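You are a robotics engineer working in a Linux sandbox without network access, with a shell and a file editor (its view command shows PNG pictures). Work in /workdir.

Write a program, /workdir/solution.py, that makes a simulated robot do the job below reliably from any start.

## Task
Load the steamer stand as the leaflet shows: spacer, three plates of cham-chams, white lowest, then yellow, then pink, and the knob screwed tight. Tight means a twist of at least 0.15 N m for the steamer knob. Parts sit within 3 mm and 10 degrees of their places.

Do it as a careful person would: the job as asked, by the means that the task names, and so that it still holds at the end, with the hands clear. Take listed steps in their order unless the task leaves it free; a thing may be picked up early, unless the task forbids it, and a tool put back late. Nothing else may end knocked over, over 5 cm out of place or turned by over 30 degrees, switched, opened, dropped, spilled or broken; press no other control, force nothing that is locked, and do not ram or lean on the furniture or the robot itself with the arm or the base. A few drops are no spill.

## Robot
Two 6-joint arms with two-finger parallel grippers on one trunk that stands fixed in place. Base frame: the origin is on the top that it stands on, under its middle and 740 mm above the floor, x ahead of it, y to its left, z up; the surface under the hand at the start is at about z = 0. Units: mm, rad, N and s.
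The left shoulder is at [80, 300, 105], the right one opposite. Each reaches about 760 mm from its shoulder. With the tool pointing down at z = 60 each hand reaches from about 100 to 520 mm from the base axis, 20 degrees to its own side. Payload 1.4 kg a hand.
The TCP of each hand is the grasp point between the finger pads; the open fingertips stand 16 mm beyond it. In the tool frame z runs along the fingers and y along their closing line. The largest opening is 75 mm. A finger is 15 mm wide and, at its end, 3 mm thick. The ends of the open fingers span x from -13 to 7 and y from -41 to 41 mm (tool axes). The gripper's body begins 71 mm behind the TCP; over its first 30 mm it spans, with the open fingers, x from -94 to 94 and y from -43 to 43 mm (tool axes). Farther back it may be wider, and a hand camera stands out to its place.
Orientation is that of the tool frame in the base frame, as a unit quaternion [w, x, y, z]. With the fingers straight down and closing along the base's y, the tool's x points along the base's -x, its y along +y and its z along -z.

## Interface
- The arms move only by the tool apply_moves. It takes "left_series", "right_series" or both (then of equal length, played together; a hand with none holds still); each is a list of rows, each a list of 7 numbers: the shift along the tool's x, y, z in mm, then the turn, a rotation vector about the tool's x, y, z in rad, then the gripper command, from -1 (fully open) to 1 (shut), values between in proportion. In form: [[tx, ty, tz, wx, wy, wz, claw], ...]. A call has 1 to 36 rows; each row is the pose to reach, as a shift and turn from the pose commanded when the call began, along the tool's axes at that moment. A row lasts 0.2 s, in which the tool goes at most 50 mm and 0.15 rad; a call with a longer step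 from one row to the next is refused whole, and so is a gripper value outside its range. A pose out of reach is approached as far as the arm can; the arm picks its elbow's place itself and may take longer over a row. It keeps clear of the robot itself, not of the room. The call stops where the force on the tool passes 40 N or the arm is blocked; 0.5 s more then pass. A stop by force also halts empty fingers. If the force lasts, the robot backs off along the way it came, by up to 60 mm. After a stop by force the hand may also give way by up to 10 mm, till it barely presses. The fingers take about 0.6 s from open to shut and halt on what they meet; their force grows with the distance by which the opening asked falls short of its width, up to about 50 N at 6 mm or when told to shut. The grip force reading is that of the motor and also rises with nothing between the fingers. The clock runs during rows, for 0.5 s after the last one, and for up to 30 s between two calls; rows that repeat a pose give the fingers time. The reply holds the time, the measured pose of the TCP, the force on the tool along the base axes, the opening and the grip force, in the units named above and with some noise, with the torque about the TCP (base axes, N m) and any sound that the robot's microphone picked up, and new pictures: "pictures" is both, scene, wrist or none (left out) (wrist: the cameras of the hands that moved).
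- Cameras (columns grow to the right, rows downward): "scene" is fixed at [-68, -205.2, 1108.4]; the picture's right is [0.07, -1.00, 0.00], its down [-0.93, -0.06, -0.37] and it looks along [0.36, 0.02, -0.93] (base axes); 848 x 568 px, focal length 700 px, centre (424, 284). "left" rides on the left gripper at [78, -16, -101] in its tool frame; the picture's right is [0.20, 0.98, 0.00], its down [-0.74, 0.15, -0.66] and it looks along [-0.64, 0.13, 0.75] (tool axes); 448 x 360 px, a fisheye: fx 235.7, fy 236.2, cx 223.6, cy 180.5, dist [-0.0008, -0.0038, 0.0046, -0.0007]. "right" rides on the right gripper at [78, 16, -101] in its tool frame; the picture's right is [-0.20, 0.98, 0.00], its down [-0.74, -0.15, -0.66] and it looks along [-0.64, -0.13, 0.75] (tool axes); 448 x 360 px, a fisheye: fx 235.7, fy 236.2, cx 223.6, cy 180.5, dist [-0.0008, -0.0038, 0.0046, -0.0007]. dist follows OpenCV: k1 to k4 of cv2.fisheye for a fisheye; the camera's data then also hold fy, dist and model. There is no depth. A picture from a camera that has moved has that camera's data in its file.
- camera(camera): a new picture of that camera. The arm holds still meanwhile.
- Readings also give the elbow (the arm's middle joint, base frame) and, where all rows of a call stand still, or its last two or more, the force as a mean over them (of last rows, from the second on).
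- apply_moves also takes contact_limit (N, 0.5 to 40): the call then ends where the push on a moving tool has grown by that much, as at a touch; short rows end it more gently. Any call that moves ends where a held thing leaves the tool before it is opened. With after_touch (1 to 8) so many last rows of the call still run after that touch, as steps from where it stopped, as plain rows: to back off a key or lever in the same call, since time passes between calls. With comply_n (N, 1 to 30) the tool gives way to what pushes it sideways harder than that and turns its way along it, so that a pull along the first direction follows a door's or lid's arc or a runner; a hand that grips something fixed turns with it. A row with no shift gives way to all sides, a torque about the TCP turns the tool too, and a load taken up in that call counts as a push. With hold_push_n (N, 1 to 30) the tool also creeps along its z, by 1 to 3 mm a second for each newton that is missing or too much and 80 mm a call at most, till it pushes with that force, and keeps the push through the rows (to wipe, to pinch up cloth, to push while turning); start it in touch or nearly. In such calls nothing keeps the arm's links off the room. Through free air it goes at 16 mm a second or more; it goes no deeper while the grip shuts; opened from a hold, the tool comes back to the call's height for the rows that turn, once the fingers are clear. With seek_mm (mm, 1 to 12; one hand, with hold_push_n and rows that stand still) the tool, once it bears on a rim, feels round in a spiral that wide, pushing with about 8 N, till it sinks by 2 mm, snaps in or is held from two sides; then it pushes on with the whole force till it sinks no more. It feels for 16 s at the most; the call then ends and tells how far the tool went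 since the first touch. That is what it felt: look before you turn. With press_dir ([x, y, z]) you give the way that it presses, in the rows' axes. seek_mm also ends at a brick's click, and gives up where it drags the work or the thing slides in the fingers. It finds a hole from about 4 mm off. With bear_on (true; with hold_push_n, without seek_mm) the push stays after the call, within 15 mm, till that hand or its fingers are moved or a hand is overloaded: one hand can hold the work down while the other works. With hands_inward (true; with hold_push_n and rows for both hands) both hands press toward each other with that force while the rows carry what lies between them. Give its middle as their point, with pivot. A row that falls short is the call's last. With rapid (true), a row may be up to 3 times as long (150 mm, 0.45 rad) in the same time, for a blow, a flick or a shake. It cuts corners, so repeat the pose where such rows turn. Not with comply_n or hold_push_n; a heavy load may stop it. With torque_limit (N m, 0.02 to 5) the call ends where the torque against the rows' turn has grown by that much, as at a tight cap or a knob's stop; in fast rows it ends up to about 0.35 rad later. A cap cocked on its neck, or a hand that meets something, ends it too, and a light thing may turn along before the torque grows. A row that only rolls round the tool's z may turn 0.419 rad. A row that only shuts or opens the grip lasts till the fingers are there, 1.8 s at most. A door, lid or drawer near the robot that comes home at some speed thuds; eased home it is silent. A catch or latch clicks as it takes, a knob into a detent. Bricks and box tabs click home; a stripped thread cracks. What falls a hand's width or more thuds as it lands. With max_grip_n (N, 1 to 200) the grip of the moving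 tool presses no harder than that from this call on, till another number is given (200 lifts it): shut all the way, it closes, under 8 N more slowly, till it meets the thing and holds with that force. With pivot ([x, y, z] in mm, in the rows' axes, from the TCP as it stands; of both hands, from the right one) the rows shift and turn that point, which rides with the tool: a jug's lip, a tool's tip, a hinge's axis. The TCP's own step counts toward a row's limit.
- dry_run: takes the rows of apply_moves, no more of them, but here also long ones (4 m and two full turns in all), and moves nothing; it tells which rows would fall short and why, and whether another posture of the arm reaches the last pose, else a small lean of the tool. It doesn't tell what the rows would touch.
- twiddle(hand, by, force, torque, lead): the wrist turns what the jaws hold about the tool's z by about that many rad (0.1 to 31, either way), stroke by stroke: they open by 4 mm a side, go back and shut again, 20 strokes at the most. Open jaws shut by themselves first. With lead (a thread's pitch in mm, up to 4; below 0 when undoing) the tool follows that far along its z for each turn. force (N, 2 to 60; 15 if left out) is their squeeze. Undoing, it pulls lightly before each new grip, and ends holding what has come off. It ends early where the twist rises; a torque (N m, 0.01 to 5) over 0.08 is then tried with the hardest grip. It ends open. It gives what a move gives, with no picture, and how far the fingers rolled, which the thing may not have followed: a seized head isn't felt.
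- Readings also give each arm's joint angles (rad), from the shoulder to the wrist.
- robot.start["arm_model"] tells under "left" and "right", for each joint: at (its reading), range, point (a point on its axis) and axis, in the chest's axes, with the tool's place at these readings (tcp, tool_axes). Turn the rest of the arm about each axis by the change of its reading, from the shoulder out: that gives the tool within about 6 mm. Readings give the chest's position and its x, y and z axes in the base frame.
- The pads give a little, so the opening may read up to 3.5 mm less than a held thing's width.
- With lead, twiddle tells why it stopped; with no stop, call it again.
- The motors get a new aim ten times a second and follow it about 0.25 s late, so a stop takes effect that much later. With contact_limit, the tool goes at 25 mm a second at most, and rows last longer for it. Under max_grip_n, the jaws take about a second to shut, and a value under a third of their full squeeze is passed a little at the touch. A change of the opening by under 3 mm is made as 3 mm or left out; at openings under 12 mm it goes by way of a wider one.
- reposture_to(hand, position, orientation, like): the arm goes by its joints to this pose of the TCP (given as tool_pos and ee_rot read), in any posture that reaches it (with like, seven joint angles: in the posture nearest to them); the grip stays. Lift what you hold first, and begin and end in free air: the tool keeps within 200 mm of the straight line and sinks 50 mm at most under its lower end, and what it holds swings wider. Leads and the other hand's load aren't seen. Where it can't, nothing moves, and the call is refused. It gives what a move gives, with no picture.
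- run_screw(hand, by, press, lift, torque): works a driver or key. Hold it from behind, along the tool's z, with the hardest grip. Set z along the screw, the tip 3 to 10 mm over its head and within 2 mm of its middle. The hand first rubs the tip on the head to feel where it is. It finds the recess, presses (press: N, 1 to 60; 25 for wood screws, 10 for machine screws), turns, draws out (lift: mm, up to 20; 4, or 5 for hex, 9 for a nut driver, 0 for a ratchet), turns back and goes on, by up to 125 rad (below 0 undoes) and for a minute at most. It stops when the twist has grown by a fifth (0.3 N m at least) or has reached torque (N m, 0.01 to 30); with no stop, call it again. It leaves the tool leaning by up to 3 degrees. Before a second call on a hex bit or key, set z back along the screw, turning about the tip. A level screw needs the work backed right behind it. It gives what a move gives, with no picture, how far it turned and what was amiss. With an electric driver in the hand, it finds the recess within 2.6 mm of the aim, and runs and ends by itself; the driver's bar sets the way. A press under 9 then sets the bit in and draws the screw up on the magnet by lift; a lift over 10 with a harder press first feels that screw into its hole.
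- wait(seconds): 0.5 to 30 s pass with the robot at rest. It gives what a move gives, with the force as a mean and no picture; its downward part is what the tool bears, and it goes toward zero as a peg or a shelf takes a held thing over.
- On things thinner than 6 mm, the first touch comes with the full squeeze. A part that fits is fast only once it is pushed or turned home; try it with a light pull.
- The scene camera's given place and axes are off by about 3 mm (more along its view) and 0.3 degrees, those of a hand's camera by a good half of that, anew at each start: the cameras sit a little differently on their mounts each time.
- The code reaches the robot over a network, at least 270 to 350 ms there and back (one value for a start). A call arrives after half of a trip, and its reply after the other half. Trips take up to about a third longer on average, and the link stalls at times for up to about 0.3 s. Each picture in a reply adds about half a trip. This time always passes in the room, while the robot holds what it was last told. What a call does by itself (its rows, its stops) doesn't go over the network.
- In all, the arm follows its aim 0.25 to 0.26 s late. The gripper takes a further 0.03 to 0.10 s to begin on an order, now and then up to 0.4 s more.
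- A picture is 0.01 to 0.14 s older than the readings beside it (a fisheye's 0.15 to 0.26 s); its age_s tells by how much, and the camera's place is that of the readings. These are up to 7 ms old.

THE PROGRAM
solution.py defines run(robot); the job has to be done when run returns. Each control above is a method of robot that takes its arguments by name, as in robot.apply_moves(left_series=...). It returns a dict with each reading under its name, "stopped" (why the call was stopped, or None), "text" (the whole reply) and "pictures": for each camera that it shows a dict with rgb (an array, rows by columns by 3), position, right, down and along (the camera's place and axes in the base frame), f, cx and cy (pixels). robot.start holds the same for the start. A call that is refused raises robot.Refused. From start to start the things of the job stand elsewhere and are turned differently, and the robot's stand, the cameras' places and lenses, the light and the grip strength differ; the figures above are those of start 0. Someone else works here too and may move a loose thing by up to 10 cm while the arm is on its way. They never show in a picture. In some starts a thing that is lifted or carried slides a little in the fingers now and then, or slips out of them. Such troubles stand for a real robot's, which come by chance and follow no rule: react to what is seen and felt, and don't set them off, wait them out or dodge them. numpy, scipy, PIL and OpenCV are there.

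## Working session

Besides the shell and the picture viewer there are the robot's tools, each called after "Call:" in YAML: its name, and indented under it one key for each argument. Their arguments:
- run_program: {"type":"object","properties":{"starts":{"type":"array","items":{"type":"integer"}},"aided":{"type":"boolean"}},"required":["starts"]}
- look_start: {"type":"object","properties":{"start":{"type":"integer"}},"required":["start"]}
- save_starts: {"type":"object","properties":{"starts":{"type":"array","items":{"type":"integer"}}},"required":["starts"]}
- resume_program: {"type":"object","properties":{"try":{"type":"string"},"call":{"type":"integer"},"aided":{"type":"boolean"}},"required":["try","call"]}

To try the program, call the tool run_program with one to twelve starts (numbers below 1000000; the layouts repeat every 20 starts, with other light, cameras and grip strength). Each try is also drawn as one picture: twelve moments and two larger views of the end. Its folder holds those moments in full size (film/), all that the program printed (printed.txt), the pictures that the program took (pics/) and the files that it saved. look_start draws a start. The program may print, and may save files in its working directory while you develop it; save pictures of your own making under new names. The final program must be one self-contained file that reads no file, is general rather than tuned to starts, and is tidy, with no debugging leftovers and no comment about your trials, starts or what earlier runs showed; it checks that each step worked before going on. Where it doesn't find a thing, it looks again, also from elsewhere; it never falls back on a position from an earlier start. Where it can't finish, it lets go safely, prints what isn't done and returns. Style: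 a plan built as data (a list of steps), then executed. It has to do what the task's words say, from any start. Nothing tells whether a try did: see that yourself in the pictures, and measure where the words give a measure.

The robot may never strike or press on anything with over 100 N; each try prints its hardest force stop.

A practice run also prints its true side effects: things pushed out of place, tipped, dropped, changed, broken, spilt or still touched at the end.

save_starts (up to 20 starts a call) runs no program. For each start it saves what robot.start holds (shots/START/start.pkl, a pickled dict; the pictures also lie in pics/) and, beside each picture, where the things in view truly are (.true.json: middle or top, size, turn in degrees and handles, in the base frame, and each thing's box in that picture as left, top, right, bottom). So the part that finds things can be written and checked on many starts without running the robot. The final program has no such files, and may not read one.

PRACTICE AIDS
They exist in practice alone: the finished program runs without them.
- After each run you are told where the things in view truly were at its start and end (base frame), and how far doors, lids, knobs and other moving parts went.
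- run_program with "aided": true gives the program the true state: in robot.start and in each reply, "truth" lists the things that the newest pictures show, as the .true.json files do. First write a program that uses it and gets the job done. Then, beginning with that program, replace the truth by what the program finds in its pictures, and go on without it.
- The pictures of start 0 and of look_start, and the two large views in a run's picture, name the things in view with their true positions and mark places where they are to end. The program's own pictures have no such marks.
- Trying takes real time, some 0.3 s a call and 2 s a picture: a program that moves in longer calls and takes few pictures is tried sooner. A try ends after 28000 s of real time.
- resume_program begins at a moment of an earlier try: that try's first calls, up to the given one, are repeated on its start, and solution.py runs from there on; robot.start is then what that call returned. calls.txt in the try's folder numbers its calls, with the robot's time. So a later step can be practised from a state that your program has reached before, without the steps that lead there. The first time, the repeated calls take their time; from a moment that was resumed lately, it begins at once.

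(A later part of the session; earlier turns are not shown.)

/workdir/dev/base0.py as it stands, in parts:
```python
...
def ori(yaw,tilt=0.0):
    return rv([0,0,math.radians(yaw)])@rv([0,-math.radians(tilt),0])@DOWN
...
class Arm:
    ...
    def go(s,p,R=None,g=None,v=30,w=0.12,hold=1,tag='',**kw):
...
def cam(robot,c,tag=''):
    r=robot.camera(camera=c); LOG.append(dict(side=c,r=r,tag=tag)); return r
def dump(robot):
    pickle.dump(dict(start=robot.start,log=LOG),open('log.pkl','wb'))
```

Call:
run_program:
  starts: [11]
  aided: true

```text
start 11: the program ran to its end; ended at 47 s after 22 calls; force stops 0; side effects: none; picture: runs/003_start11/film.png
truly, at the start (base frame, mm): steamer stand middle [378.0, 86.0, 84.0], turned -87.0 degrees; spacer sleeve middle [200.0, -17.0, 12.0], turned -117.0 degrees; steamer plate middle [273.0, 293.0, 20.0], turned -87.0 degrees; white cham-cham middle [221.0, -232.0, 10.0], turned 37.0 degrees; white cham-cham middle [267.0, 68.0, 10.0], turned 139.0 degrees; white cham-cham middle [514.0, 123.0, 10.0], turned 98.0 degrees; white cham-cham middle [473.0, -297.0, 22.0], turned -53.0 degrees; steamer plate middle [518.0, 485.0, 20.0], turned 9.0 degrees; yellow cham-cham middle [462.0, -209.0, 22.0], turned -132.0 degrees; yellow cham-cham middle [321.0, -24.0, 10.0], turned -118.0 degrees; yellow cham-cham middle [186.0, 96.0, 10.0], turned 54.0 degrees; yellow cham-cham middle [141.0, -12.0, 10.0], turned 140.0 degrees; steamer plate middle [528.0, 250.0, 20.0], turned -87.0 degrees; pink cham-cham middle [387.0, -328.0, 10.0], turned 168.0 degrees; pink cham-cham middle [502.0, 49.0, 10.0], turned 146.0 degrees; pink cham-cham middle [443.0, -51.0, 16.0], turned -64.0 degrees
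truly, at the end (base frame, mm): steamer stand middle [378.0, 86.0, 84.0], turned -87.0 degrees; spacer sleeve middle [200.0, -17.0, 12.0], turned -117.0 degrees; steamer plate middle [273.0, 293.0, 20.0], turned -87.0 degrees; white cham-cham middle [221.0, -232.0, 10.0], turned 37.0 degrees; white cham-cham middle [267.0, 68.0, 10.0], turned 139.0 degrees; white cham-cham middle [514.0, 123.0, 10.0], turned 98.0 degrees; white cham-cham middle [473.0, -297.0, 22.0], turned -53.0 degrees; steamer plate middle [518.0, 485.0, 20.0], turned 9.0 degrees; yellow cham-cham middle [462.0, -209.0, 22.0], turned -132.0 degrees; yellow cham-cham middle [321.0, -24.0, 10.0], turned -118.0 degrees; yellow cham-cham middle [186.0, 96.0, 10.0], turned 54.0 degrees; yellow cham-cham middle [141.0, -12.0, 10.0], turned 140.0 degrees; steamer plate middle [528.0, 250.0, 20.0], turned -87.0 degrees; pink cham-cham middle [387.0, -328.0, 10.0], turned 168.0 degrees; pink cham-cham middle [502.0, 49.0, 10.0], turned 146.0 degrees; pink cham-cham middle [443.0, -51.0, 16.0], turned -64.0 degrees
wrist_force', 'right_mean force', 'right_ft_torque', 'right_opening', 'right_gripper_force', 'right_joint angles', 'right_elbow', "left joints allow a turn about the tool's z of", 'chest position', 'chest axes', 'truth', 'pictures'])
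 left t 6.4 cmd [360. 140. 230.] err [-0.3  0.5  0.1] [-0.09 -0.25  0.1 ] F [-1.3, 0.7, -2.4] op 74.9 0.0 None
 left t 8.4 cmd [378.  95. 200.] err [-0.1  0.3 -2.1] [ 0.17  0.2  -0.18] F [1.2, -0.4, 0.6] op 74.9 0.0 None
 left t 10.1 cmd [378.  95. 185.] err [-0.1 -0.2 -1.1] [ 0.2   0.19 -0.29] F [1.1, -1.3, 1.0] op 74.9 0.1 None
 left t 11.3 cmd [378.  95. 200.] err [0.4 0.4 0.7] [-0.24 -0.41 -0.22] F [-2.9, 2.6, -2.7] op 74.9 0.1 None
 left t 14.1 cmd [340. 300. 200.] err [ 1.4 -1.   0.9] [ 0.12 -0.33 -0.1 ] F [-0.5, 0.0, -1.3] op 74.9 0.1 None
 left t 16.3 cmd [300. 293. 120.] err [1.7 0.7 0.3] [ 0.23 -0.23 -0.34] F [0.4, 0.9, -0.3] op 74.9 0.1 None
 left t 18.3 cmd [273. 293.  75.] err [ 1.4  1.1 -0.7] [ 0.23  0.34 -0.23] F [1.1, 0.8, 0.1] op 74.9 0.1 None
 left t 20.4 cmd [300. 293.  75.] err [-1.  -0.1  0. ] [ 0.23 -0.18 -0.03] F [-2.5, 0.9, -0.1] op 74.9 0.0 None
 left t 23.4 cmd [273. 293.  75.] err [0.6 0.1 0.4] [-0.22  0.34 -0.06] F [0.4, 0.5, 1.1] op 74.9 0.1 None
 left t 25.3 cmd [273. 293. 120.] err [-1.1 -0.2 -0.1] [ 0.34 -0.23  0.  ] F [-1.6, -0.1, -2.5] op 74.9 0.1 None
 left t 27.7 cmd [255. 180. 100.] err [-1.4  0.6 -1.8] [ 0.06  0.22 -0.13] F [-1.1, 0.4, -0.7] op 74.9 0.1 None
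 left t 29.7 cmd [255. 180.  55.] err [-0.1 -0.2  1.5] [-0.03 -0.11 -0.13] F [0.2, -0.3, 1.6] op 74.9 0.1 None
 left t 32.3 cmd [255. 180.  55.] err [ 0.5  0.2 -0.2] [ 0.08  0.09 -0.22] F [0.9, -0.3, 0.7] op 74.9 0.0 None
 left t 34.8 cmd [255. 250. 150.] err [-1.9 -0.7 -1.4] [ 0.34 -0.11 -0.46] F [-4.2, 1.1, -2.6] op 74.9 0.1 None
 right t 36.6 cmd [ 300. -200.  150.] err [2.2 1.1 0. ] [ 0.25 -0.05 -0.68] F [1.1, 0.7, -0.4] op 74.9 0.0 None
 right t 39.4 cmd [220. -20. 100.] err [-1.5 -2.1 -0.5] [-0.02  0.26 -0.16] F [-1.0, -2.2, -0.9] op 74.9 0.1 None
 right t 41.4 cmd [200. -17.  50.] err [0.8 1.4 1.5] [ 0.36  0.07 -0.1 ] F [0.2, 0.9, 0.8] op 74.9 0.0 None
 right t 44.1 cmd [200. -17.  50.] err [-0.1  0.5  0.8] [-0.21  0.33 -0.14] F [0.5, 1.5, 0.8] op 74.9 0.0 None
 right t 46.2 cmd [200. -60. 200.] err [ 1.  -0.6 -1. ] [-0.23  0.19 -0.27] F [-1.5, -1.0, -3.3] op 74.9 0.1 None
right hand would fall short: row 2 (row 2: the arm would meet the other arm; short by 252.0 mm and 0.0 rad; no clear posture reaches the last pose from here)
```

```bash
cd /workdir; ls -R runs/003_start11 | head -80; head -c 7000 runs/003_start11/printed.txt | cut -c1-1200; cat runs/003_start11/calls.txt | head
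```

```text
runs/003_start11:
calls.txt
film
film.png
log.pkl
pics
printed.txt
solution.py

runs/003_start11/film:
00_0s.png
01_4s.png
02_10s.png
03_16s.png
04_23s.png
05_30s.png
06_30s.png
07_32s.png
08_39s.png
09_41s.png
10_47s.png
11_47s.png

runs/003_start11/pics:
000_left.json
000_left.png
000_right.json
000_right.png
000_scene.json
000_scene.png
002_left.json
002_left.png
002_scene.json
002_scene.png
003_left.json
003_left.png
004_left.json
004_left.png
005_left.json
005_left.png
008_left.json
008_left.png
009_left.json
009_left.png
011_left.json
011_left.png
012_left.json
012_left.png
013_left.json
013_left.png
016_left.json
016_left.png
017_left.json
017_left.png
019_left.json
019_left.png
019_scene.json
019_scene.png
022_right.json
022_right.png
024_right.json
024_right.png
024_scene.json
024_scene.png
025_right.json
025_right.png
/workdir/runs/003_start11 True
[{'name': 'steamer stand', 'centre': [378.0, 86.0, 84.0], 'size': [120.0, 120.0, 168.0], 'yaw': -87.0, 'tilt': 0, 'foot_top_z': [0.0, 168.0]}, {'name': 'spacer sleeve', 'centre': [200.0, -17.0, 12.0], 'size': [18.0, 18.0, 24.0], 'yaw': -117.0, 'tilt': 0, 'foot_top_z': [0.0, 24.0]}, {'name': 'steamer plate', 'centre': [273.0, 293.0, 20.0], 'size': [160.0, 160.0, 40.0], 'yaw': -87.0, 'tilt': 0, 'foot_top_z': [0.0, 40.0]}, {'name': 'white cham-cham', 'centre': [221.0, -232.0, 10.0], 'size': [46.0, 24.0, 20.0], 'yaw': 37.0, 'tilt': 0, 'foot_top_z': [0.0, 20.0]}, {'name': 'white cham-cham', 'centre': [267.0, 68.0, 10.0], 'size': [46.0, 24.0, 20.0], 'yaw': 139.0, 'tilt': 0, 'foot_top_z': [0.0, 20.0]}, {'name': 'white cham-cham', 'centre': [514.0, 123.0, 10.0], 'size': [46.0, 24.0, 20.0], 'yaw': 98.0, 'tilt': 0, 'foot_top_z': [0.0, 20.0]}, {'name': 'white cham-cham', 'centre': [473.0, -297.0, 22.0], 'size': [46.0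, 24.0, 20.0], 'yaw': -53.0, 'tilt': 0, 'foot_top_z': [12.0, 32.0]}, {'name': 'steamer plate', 'centre': [518.0, 485.0, 20.0], 'size': [160.0, 160.0, 40.0], 'yaw': 9.0, 'tilt': 0, 'foot_top_z': [0.0, 40.0]}, {'name': 'yellow cham-cham', 'centre': [462.0, -209.0, 22.0], 'size': [46
 left t 1.7 cmd [397. 300. 200.] err [ 1.2 -1.9 -0.7] [-0.11  0.3  -0.02] F [0.6, 0.0, 0.9] op 74.9 0.0 None
 left t 4.1 cmd [330. 200. 230.] err [ 2.   0.6 -1.7] [ 0.03 -0.05  0.15] F [0.9, 0.1, -0.9] op 74.9 0.0 None
time: 4.1
left_tool_pos: [332.0, 200.6, 228.3]
left_ee_rot: [0.17, 0.212, 0.962, -0.037]
left_wrist_force: [0.9, 0.1, -0.9]
left_mean force: [1.33, -0.12, 0.11]
left_ft_torque: [0.0, -0.03, 0.0]
left_opening: 74.9
left_gripper_force: 0.0
left_joint angles: [0.347, -0.01, 0.0, 1.412, 1.393, 1.541, -0.082]
left_elbow: [76.1, 294.0, 368.9]
right_tool_pos: [396.5, -296.7, 121.8]
right_ee_rot: [-0.013, 0.0, 1.0, 0.001]
right_wrist_force: [0.0, 0.5, 0.1]
right_mean force: [-0.04, 0.14, 0.03]
right_ft_torque: [0.01, 0.01, 0.02]
right_opening: 74.9
right_gripper_force: 0.1
right_joint angles: [0.007, 0.452, 0.0, 1.286, 1.431, 1.567, 0.007]
right_elbow: [195.0, -298.9, 343.0]
left joints allow a turn about the tool's z of: [2.094, -2.269]
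chest position: [0.1, -0.2, 105.1]
chest axes: [[1.0, 0.0, 0.0], [0.0, 1.0, 0.0], [0.0, 0.0, 1.0]]
dict_keys(['stopped', 'text', 'time', 'left_tool_pos', 'left_ee_rot', 'left_wrist_force', 'left_mean force', 'left_ft_torque', 'left_opening', 'left_gripper_force', 'left_joint angles', 'left_elbow', 'right_tool_pos', 'right_ee_rot', 'right_wrist_force', 'right_mean force', 'right_ft_torque', 'right_opening', 'right_gripper_force', 'right_joint angles', 'right_elbow', "left joints allow a turn about the tool's z of", 'chest position', 'chest axes', 'truth', 'pictures'])
 left t 6.4 cmd [360. 140. 230.] err [-0.3  0.5  0.1] [-0.09 -0.25  0.1 ] F [-1.3, 0.7, -2.4] op 74.9 0.0 None
 left t 8.4 cmd [378.  95. 200.] err [-0.1  0.3 -2.1] [ 0.17  0.2  -0.18] F [1.2, -0.4, 0.6] op 74.9 0.0 None
 left t 10.1 cmd [378.  95. 185.] err [-0.1 -0.2 -1.1] [ 0.2   0.19 -0.29] F [1.1, -1.3, 1.0] op 74.9 0.1 None
 left t 11.3 cmd [378.  95. 200.] err [0.4 0.4 0.7] [-0.24 -0.41 -0.22] F [-2.9, 2.6, -2.7] op 74.9 0.1 None
 left t 14.1 cmd [340. 300. 200.] err [ 1.4 -1.   0.9] [ 0.12 -0.33 -0.1 ] F [-0.5, 0.0, -1.3] op 74.9 0.1 None
 left t 16.3 cmd [300. 293. 120.] err [1.7 0.7 0.3] [ 0.23 -0.23 -0.34] F [0.4, 0.9, -0.3] op 74.9 0.1 None
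 left t 18.3 cmd [273. 293.  75.] err [ 1.4  1.1 -0.7] [ 0.23  0.34 -0.23] F [1.1, 0.8, 0.1] op 74.9 0.1 None
 left t 20.4 cmd [300. 293.  75.] err [-1.  -0.1  0. ] [ 0.23 -0.18 -0.03] F [-2.5, 0.9, -0.1] op 74.9 0.0 None
 left t 23.4 cmd [273. 293.  75.] err [0.6 0.1 0.4] [-0.22  0.34 -0.06] F [0.4, 0.5, 1.1] op 74.9 0.1 None
 left t 25.3 cmd [273. 293. 120.] err [-1.1 -0.2 -0.1] [ 0.34 -0.23  0.  ] F [-1.6, -0.1, -2.5] op 74.9 0.1 None
 left t 27.7 cmd [255. 180. 100.] err [-1.4  0.6 -1.8] [ 0.06  0.22 -0.13] F [-1.1, 0.4, -0.7] op 74.9 0.1 None
 left t 29.7 cmd [255. 180.  55.] err [-0.1 -0.2  1.5] [-0.03 -0.11 -0.13] F [0.2, -0.3, 1.6] op 74.9 0.1 None
 left t 32.3 cmd [255. 180.  55.] err [ 0.5  0.2 -0.2] [ 0.08  0.09 -0.22] F [0.9, -0.3, 0.7] op 74.9 0.0 None
 left t 34.8 cmd [255. 250. 150.] err [-1.9 -0.7 -1.4] [ 0.34 -0.11 -0.46] F [-4.2, 1.1, -2.6] op 74.9 0.1 None
 right t 36.6 cmd [ 300. -200.  150.] err [2.2 1.1 0. ] [ 0.25 -0.05 -0.68] F [1.1, 0.7, -0.4] op 74.9 0.0 None
 right t 39.4 cmd [220. -20. 100.] err [-1.5 -2.1 -0.5] [-0.02  0.26 -0.16] F [-1.0, -2.2, -0.9] op 74.9 0.1 None
 right t 41.4 cmd [200. -17.  50.] err [0.8 1.4 1.5] [ 0.36  0.07 -0.1 ] F [0.2, 0.9, 0.8] op 74.9 0.0 None
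 right t 44.1 cmd [200. -17.  50.] err [-0.1  0.5  0.8] [-0.21  0.33 -0.14] F [0.5, 1.5, 0.8] op 74.9 0.0 None
 right t 46.2 cmd [200. -60. 200.] err [ 1.  -0.6 -1. ] [-0.23  0.19 -0.27] F [-1.5, -1.0, -3.3] op 74.9 0.1 None
right hand would fall short: row 2 (row 2: the arm would meet the other arm; short by 252.0 mm and 0.0 rad; no clear posture reaches the last pose from here)
1 1.7 s apply_moves
2 4.1 s apply_moves
3 6.4 s apply_moves
4 8.4 s apply_moves
5 10.1 s apply_moves
6 11.3 s apply_moves
7 14.1 s apply_moves
8 16.3 s apply_moves
9 18.3 s apply_moves
10 20.4 s apply_moves
```

View /workdir/runs/003_start11/film.png

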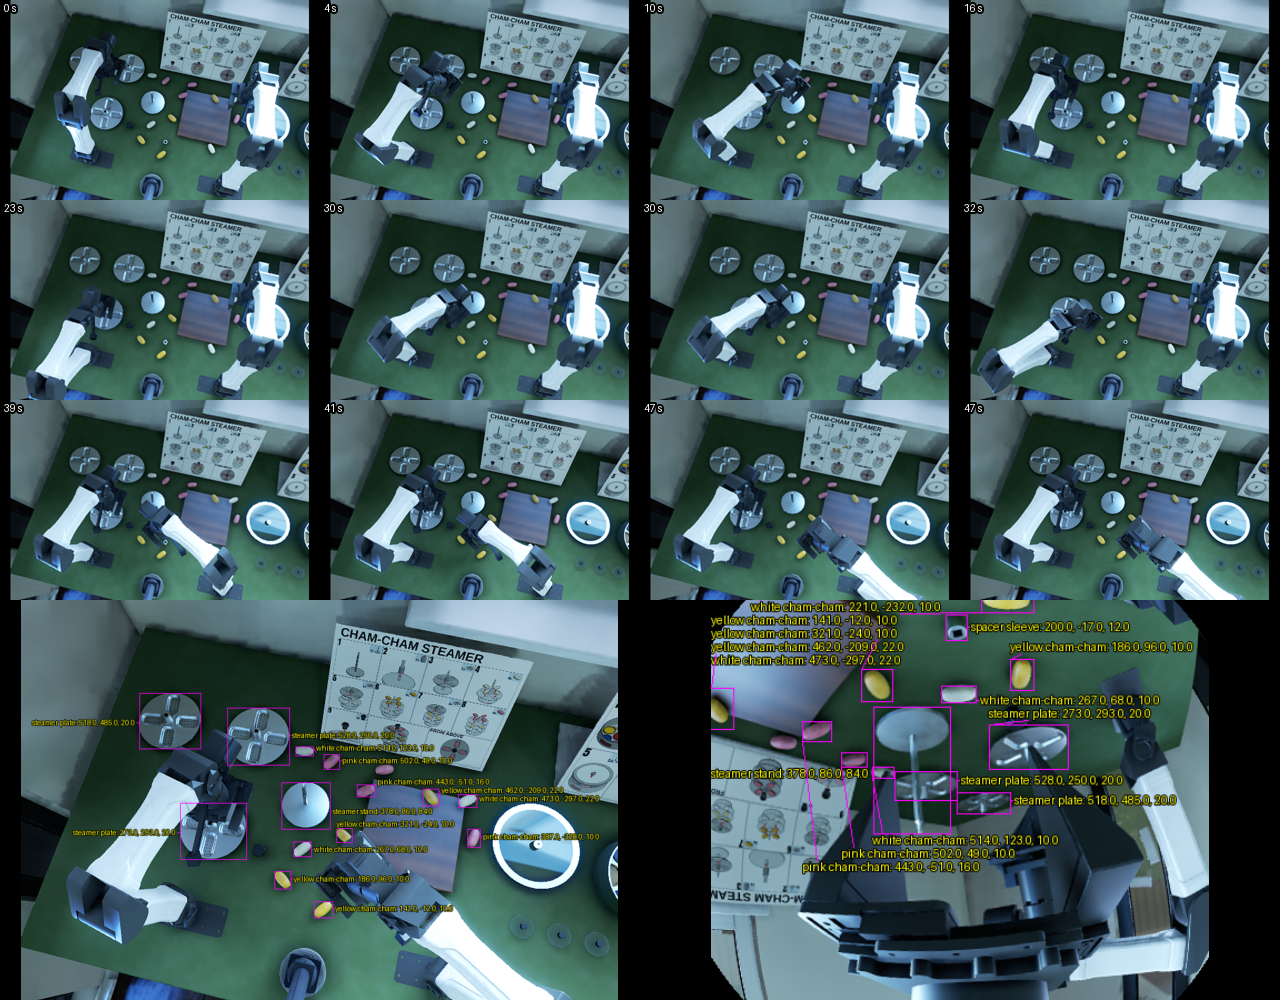

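```bash
cd /workdir; cat > dev/mont.py <<'EOF'
import sys
from PIL import Image, ImageDraw
import numpy as np
def mont(files,out='/workdir/dev/v/a.png',cols=3,k=1.3,gamma=0.7,crop=None):
    ims=[]
    for f in files:
        im=Image.open(f).convert('RGB') if isinstance(f,str) else Image.fromarray(f)
        if im.width==448: im=im.rotate(180)
        if crop: im=im.crop(crop)
        im=Image.fromarray((255*(np.asarray(im)/255.)**gamma).astype('uint8'))
        im=im.resize((int(im.width*k),int(im.height*k)),Image.BICUBIC)
        if isinstance(f,str): ImageDraw.Draw(im).text((3,3),f.split('/')[-1],fill=(255,255,0))
        ims.append(im)
    w=max(i.width for i in ims);h=max(i.height for i in ims)
    M=Image.new('RGB',(w*min(cols,len(ims)),h*((len(ims)+cols-1)//cols)))
    for i,im in enumerate(ims): M.paste(im,((i%cols)*w,(i//cols)*h))
    M.save(out)
if __name__=='__main__':
    import argparse
    a=argparse.ArgumentParser(); a.add_argument('f',nargs='+'); a.add_argument('-c',type=int,default=3); a.add_argument('-k',type=float,default=1.3); a.add_argument('-g',type=float,default=.7); a.add_argument('-x',type=int,nargs=4); a.add_argument('-o',default='/workdir/dev/v/a.png')
    a=a.parse_args(); mont(a.f,a.o,a.c,a.k,a.g,a.x)
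EOF
cd runs/003_start11/pics; python3 /workdir/dev/mont.py 002_left.png 003_left.png 005_left.png 009_left.png 011_left.png 013_left.png 017_left.png 024_right.png 025_right.png
```

```text
(no output)
```

View /workdir/dev/v/a.png

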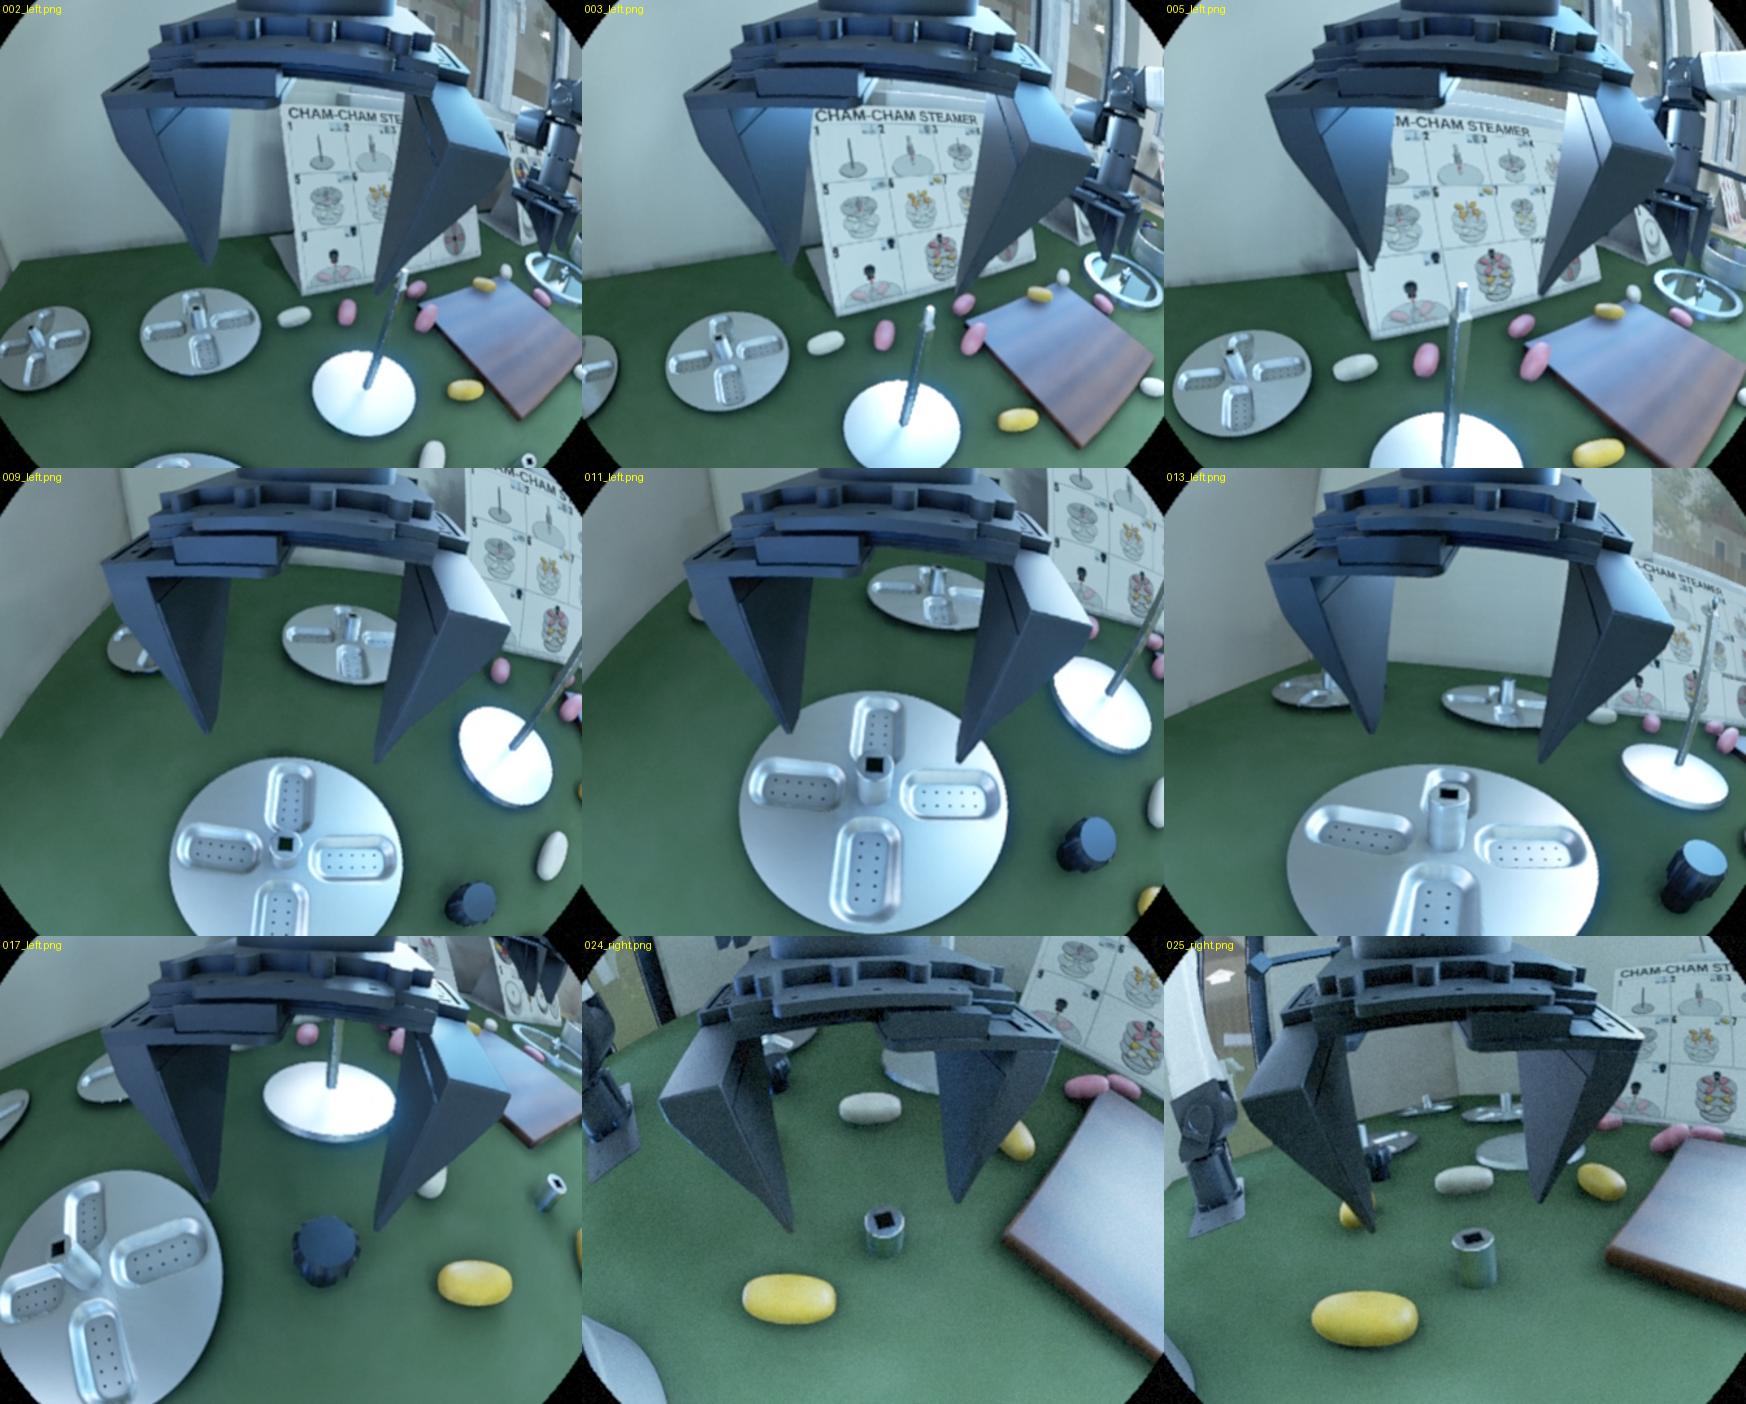

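```bash
cd /workdir; cat > dev/e2.py <<'EOF'
def run(robot):
    L=Arm(robot,'left'); Rr=Arm(robot,'right')
    try:
        Rr.go([397,-297,220],ori(0,10),hold=0)
        L.go([397,297,220],ori(0,10),hold=0)
        L.go([250,130,150],ori(-41,0),hold=0)
        Rr.go([250,-100,240],ori(90,40),hold=3,pictures='both')
        for yaw in (0,-45,-90,-135,45):
            L.go([250,130,150],ori(yaw,0),hold=3)
            cam(robot,'right'); cam(robot,'scene')
        L.go([250,130,150],ori(0,0),hold=3,g=0.4)
        cam(robot,'right'); cam(robot,'left')
        L.go([250,130,150],ori(0,0),hold=5,g=1)
        cam(robot,'right'); cam(robot,'left')
        L.go([250,130,150],ori(-90,0),hold=3,g=1)
        cam(robot,'right')
    finally:
        dump(robot)
EOF
cat dev/base0.py dev/e2.py > solution.py
```

```text
(no output)
```

Call:
run_program:
  starts: [12]
  aided: true

```text
start 12: the program ran to its end; ended at 36 s after 27 calls; force stops 0; side effects: none; picture: runs/004_start12/film.png
truly, at the start (base frame, mm): steamer stand middle [358.0, 237.0, 84.0], turned -117.0 degrees; spacer sleeve middle [537.0, 298.0, 12.0], turned -63.0 degrees; steamer plate middle [163.0, 488.0, 20.0], turned -180.0 degrees; white cham-cham middle [363.0, 101.0, 22.0], turned 80.0 degrees; white cham-cham middle [294.0, -129.0, 10.0], turned -53.0 degrees; white cham-cham middle [299.0, 22.0, 22.0], turned 124.0 degrees; white cham-cham middle [210.0, -111.0, 10.0], turned -32.0 degrees; steamer plate middle [390.0, 704.0, 20.0], turned -1.0 degrees; yellow cham-cham middle [184.0, -16.0, 10.0], turned 150.0 degrees; yellow cham-cham middle [230.0, 82.0, 12.0], turned 71.0 degrees; yellow cham-cham middle [206.0, 147.0, 10.0], turned 28.0 degrees; yellow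 cham-cham middle [445.0, 92.0, 22.0], turned -19.0 degrees; steamer plate middle [444.0, 445.0, 20.0], turned 94.0 degrees; pink cham-cham middle [159.0, 229.0, 10.0], turned -34.0 degrees; pink cham-cham middle [405.0, -132.0, 10.0], turned 30.0 degrees; pink cham-cham middle [508.0, 83.0, 10.0], turned -58.0 degrees
truly, at the end (base frame, mm): steamer stand middle [352.0, 225.0, 84.0], turned -114.0 degrees; spacer sleeve middle [537.0, 298.0, 12.0], turned -63.0 degrees; steamer plate middle [163.0, 488.0, 20.0], turned -180.0 degrees; white cham-cham middle [363.0, 101.0, 22.0], turned 80.0 degrees; white cham-cham middle [294.0, -129.0, 10.0], turned -53.0 degrees; white cham-cham middle [299.0, 22.0, 22.0], turned 124.0 degrees; white cham-cham middle [210.0, -111.0, 10.0], turned -32.0 degrees; steamer plate middle [390.0, 704.0, 20.0], turned -1.0 degrees; yellow cham-cham middle [184.0, -16.0, 10.0], turned 150.0 degrees; yellow cham-cham middle [230.0, 82.0, 12.0], turned 71.0 degrees; yellow cham-cham middle [206.0, 147.0, 10.0], turned 28.0 degrees; yellow cham-cham middle [445.0, 92.0, 22.0], turned -19.0 degrees; steamer plate middle [444.0, 445.0, 20.0], turned 94.0 degrees; pink cham-cham middle [159.0, 229.0, 10.0], turned -34.0 degrees; pink cham-cham middle [405.0, -132.0, 10.0], turned 30.0 degrees; pink cham-cham middle [508.0, 83.0, 10.0], turned -58.0 degrees
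 right t 1.3 cmd [ 397. -297.  220.] err [  1.3   0.5 -39. ] [ 0.24  4.27 -0.09] F [-0.7, -0.4, -2.1] op 75.1 0.0 None
 left t 2.8 cmd [397. 297. 220.] err [ -0.3  -0.8 -35.7] [-0.09  3.58 -0.24] F [-2.5, 0.3, -1.6] op 75.1 0.1 None
 left t 5.2 cmd [250. 130. 150.] err [  2.7   5.  -22.4] [0.6  1.61 0.14] F [1.0, 0.5, 2.4] op 75.1 0.1 None
 right t 9.5 cmd [ 250. -100.  240.] err [  0.6  -0.6 -25.6] [-0.31  4.01 -0.61] F [0.3, 0.1, 1.1] op 75.1 0.1 None
 left t 12.5 cmd [250. 130. 150.] err [ -1.5   3.8 -24.5] [1.15 2.41 0.23] F [1.6, 0.9, 1.2] op 75.1 0.1 None
 left t 16.3 cmd [250. 130. 150.] err [ -5.   1. -25.] [0.29 3.1  0.33] F [-0.4, 0.9, -0.7] op 75.1 0.0 None
 left t 20.1 cmd [250. 130. 150.] err [ -3.4  -0.4 -25.4] [0.41 3.16 0.65] F [1.0, -1.3, 0.9] op 75.1 0.1 None
 left t 24.0 cmd [250. 130. 150.] err [ -4.2   0.2 -24.8] [0.11 3.03 0.33] F [0.9, -0.2, 0.4] op 75.1 0.0 None
 left t 27.1 cmd [250. 130. 150.] err [ -6.1  -1.8 -24.2] [  3.8    1.24 147.02] F [0.0, -0.4, 0.3] op 75.1 0.1 None
 left t 29.8 cmd [250. 130. 150.] err [ -6.9  -1.8 -24.3] [  -4.4     0.51 -168.11] F [-0.1, -0.5, 0.8] op 22.4 0.0 None
 left t 33.1 cmd [250. 130. 150.] err [ -6.8  -1.6 -24.4] [  -4.4     0.51 -168.11] F [0.0, -0.4, 0.5] op 0.0 38.9 None
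 left t 35.2 cmd [250. 130. 150.] err [ -7.1  -1.9 -24.4] [ -2.02   2.54 -78.26] F [0.9, 0.0, 0.6] op 0.0 38.2 None
```

```bash
cd /workdir/runs/004_start12; python3 -c "
import pickle
d=pickle.load(open('log.pkl','rb'))
for l in d['log'][:4]+d['log'][16:17]:
    print(l['side'], l['r'][l['side']+'_joint angles'], [x for x in l['r']['text'].split('\n') if not x.startswith(('left_','right_','chest','time'))])
"; cd pics; ls *.png | tr '\n' ' '; python3 /workdir/dev/mont.py $(ls 0*_right.png | tail -n +3) $(ls 0*_left.png | tail -n 1) -k 1.3
```

```text
right [0.007, 0.375, 0.0, 1.138, 1.529, 1.567, 0.009] ['right hand out of reach, approached as far as the arm can: row 3 (row 3: joint 4 at its end (1 is at the shoulder); short by 10.0 mm and 0.017 rad)', "right joints allow a turn about the tool's z of: [2.094, -2.094]"]
left [0.01, 0.361, 0.0, 1.143, 1.525, 1.571, 0.005] ['left hand out of reach, approached as far as the arm can: row 3 (row 3: joint 4 at its end (1 is at the shoulder); short by 7.0 mm and 0.0 rad)', "left joints allow a turn about the tool's z of: [2.094, -2.094]"]
left [0.703, 0.124, 0.0, 1.689, 1.356, 1.56, -0.009] ["left joints allow a turn about the tool's z of: [2.094, -2.094]"]
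right [0.564, -0.19, 0.0, 1.7, 1.258, 0.97, -0.855] ["right joints allow a turn about the tool's z of: [3.142, -1.222]"]
left [0.881, -0.133, 0.0, 1.939, 1.368, 1.531, -2.051] ['left hand out of reach, approached as far as the arm can: row 6 (row 6: joint 6 at its end (1 is at the shoulder); short by 2.0 mm and 0.122 rad)', "left joints allow a turn about the tool's z of: [0.0, -4.363]"]
000_left.png 000_right.png 000_scene.png 005_right.png 005_scene.png 007_right.png 008_scene.png 010_right.png 011_scene.png 013_right.png 014_scene.png 016_right.png 017_scene.png 019_right.png 020_scene.png 022_right.png 023_left.png 026_right.png 027_left.png 029_right.png 
```

View /workdir/dev/v/a.png

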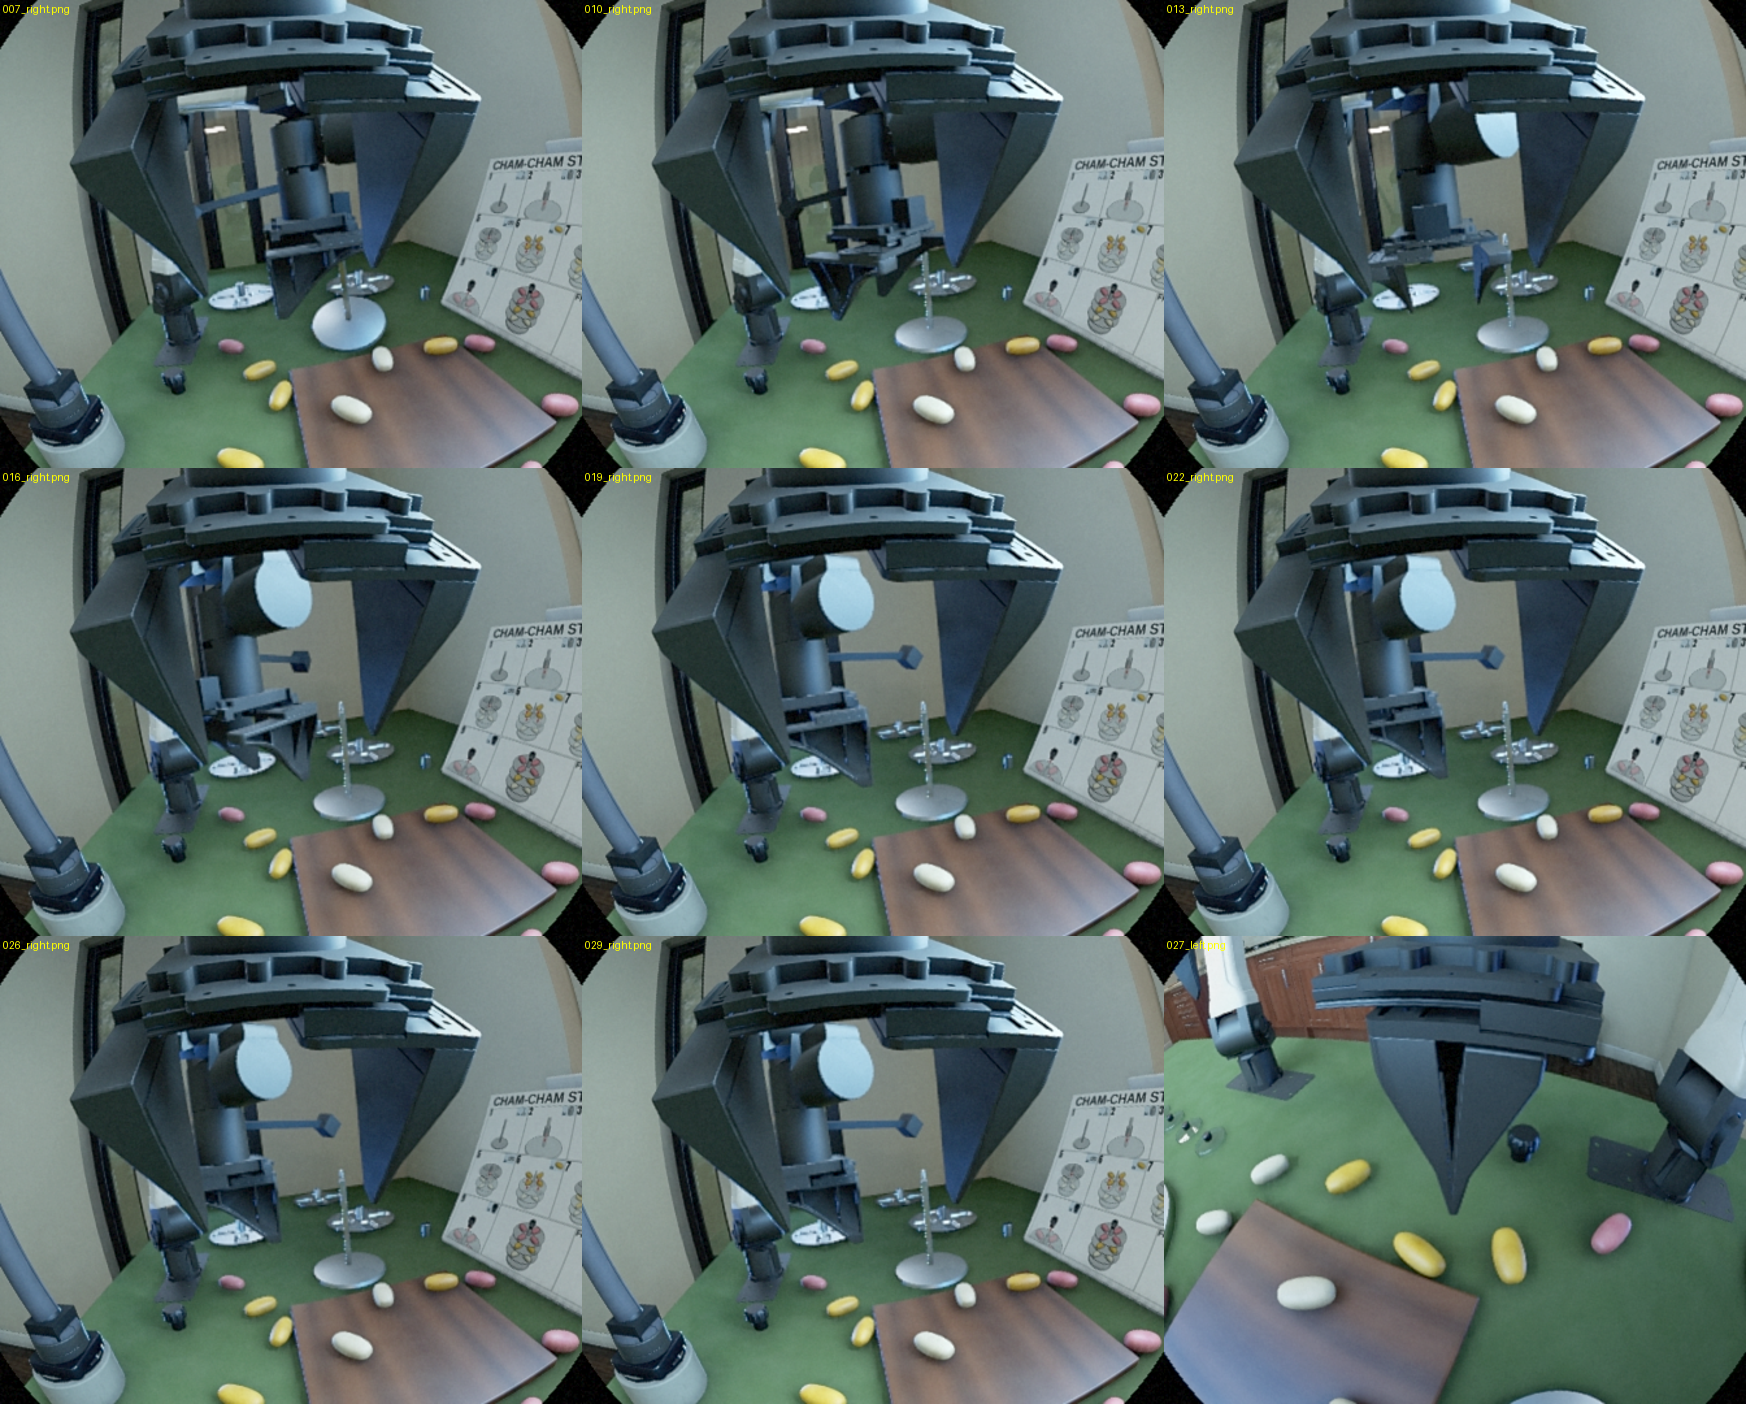

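```bash
cd /workdir; cat > dev/geo.py <<'EOF'
import numpy as np, cv2, pickle, math
from scipy.spatial.transform import Rotation as Rot
np.set_printoptions(suppress=True,precision=2,linewidth=200)
def quat(q): return Rot.from_quat([q[1],q[2],q[3],q[0]]).as_matrix()
def rv(v): return Rot.from_rotvec(v).as_matrix()
def lg(R): return Rot.from_matrix(R).as_rotvec()
def camR(p):
    R=np.array([p['right'],p['down'],p['along']]).T
    u,_,vt=np.linalg.svd(R); return u@vt
def proj_c(p,X):
    X=np.asarray(X,float)
    if p.get('model')=='fisheye':
        r=np.hypot(X[...,0],X[...,1])+1e-9; th=np.arctan2(r,X[...,2]); k=p['dist']; t2=th*th
        td=th*(1+t2*(k[0]+t2*(k[1]+t2*(k[2]+t2*k[3]))))
        return np.stack([p['cx']+p['f']*td*X[...,0]/r,p['cy']+p['fy']*td*X[...,1]/r],-1)
    return np.stack([p['cx']+p['f']*X[...,0]/X[...,2],p['cy']+p['f']*X[...,1]/X[...,2]],-1)
def proj(p,X): return proj_c(p,(np.asarray(X,float)-p['position'])@camR(p))
def sample(img,uv):
    return cv2.remap(img,uv[...,0].astype('float32'),uv[...,1].astype('float32'),cv2.INTER_CUBIC)
EOF
cat > dev/t1.py <<'EOF'
from geo import *
from PIL import Image
d=pickle.load(open('../runs/004_start12/log.pkl','rb'))
outs=[]
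def ortho(l,c,ax,off=0):
    r=l['r']; p=r['pictures'][c]; P=np.array(r['left_tool_pos']); R=quat(r['left_ee_rot'])
    k=2.5
    a,z=np.meshgrid(np.arange(-130,110,1/k),np.arange(-200,40,1/k))
    X=np.zeros(a.shape+(3,)); X[...,ax]=a; X[...,1-ax]=off; X[...,2]=z
    im=sample(p['rgb'],proj(p,X@R.T+P)); im=(255*(im/255)**.6).astype('uint8')
    for v in range(-120,110,20):
        cv2.line(im,(int((v+130)*k),0),(int((v+130)*k),600),(255,0,0) if v==0 else (255,255,0),1); cv2.putText(im,str(v),(int((v+130)*k),12),0,.4,(255,0,0))
    for v in range(-200,40,20):
        cv2.line(im,(0,int((v+200)*k)),(600,int((v+200)*k)),(255,0,0) if v==0 else (255,255,0),1); cv2.putText(im,str(v),(0,int((v+200)*k)),0,.4,(255,0,0))
    print(((p['position']-P)@R))
    return im
Ls=[l for l in d['log'] if 'cp' not in l]
for i,l in enumerate(Ls): print(i,l['side'])
outs=[ortho(Ls[0],'right',0),ortho(Ls[12],'right',0),ortho(Ls[4],'right',1,-80),ortho(Ls[10],'right',0)]
s=pickle.load(open('../shots/3/start.pkl','rb')); s['left_tool_pos']=s['right_tool_pos']; s['left_ee_rot']=s['right_ee_rot']
outs.append(ortho({'r':s},'scene',0))
s=pickle.load(open('../shots/14/start.pkl','rb')); s['left_tool_pos']=s['right_tool_pos']; s['left_ee_rot']=s['right_ee_rot']
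outs.append(ortho({'r':s},'scene',0))
Image.fromarray(np.vstack([np.hstack(outs[:3]),np.hstack(outs[3:])])).save('v/a.png')
EOF
cd dev; python3 t1.py | tail -6
```

```text
9 scene
10 right
11 left
12 right
13 left
14 rightTraceback (most recent call last):
  File "/workdir/dev/t1.py", line 19, in <module>
    outs=[ortho(Ls[0],'right',0),ortho(Ls[12],'right',0),ortho(Ls[4],'right',1,-80),ortho(Ls[10],'right',0)]
          ~~~~~^^^^^^^^^^^^^^^^^
  File "/workdir/dev/t1.py", line 6, in ortho
    r=l['r']; p=r['pictures'][c]; P=np.array(r['left_tool_pos']); R=quat(r['left_ee_rot'])
                                             ~^^^^^^^^^^^^^^^^^
KeyError: 'left_tool_pos'
```

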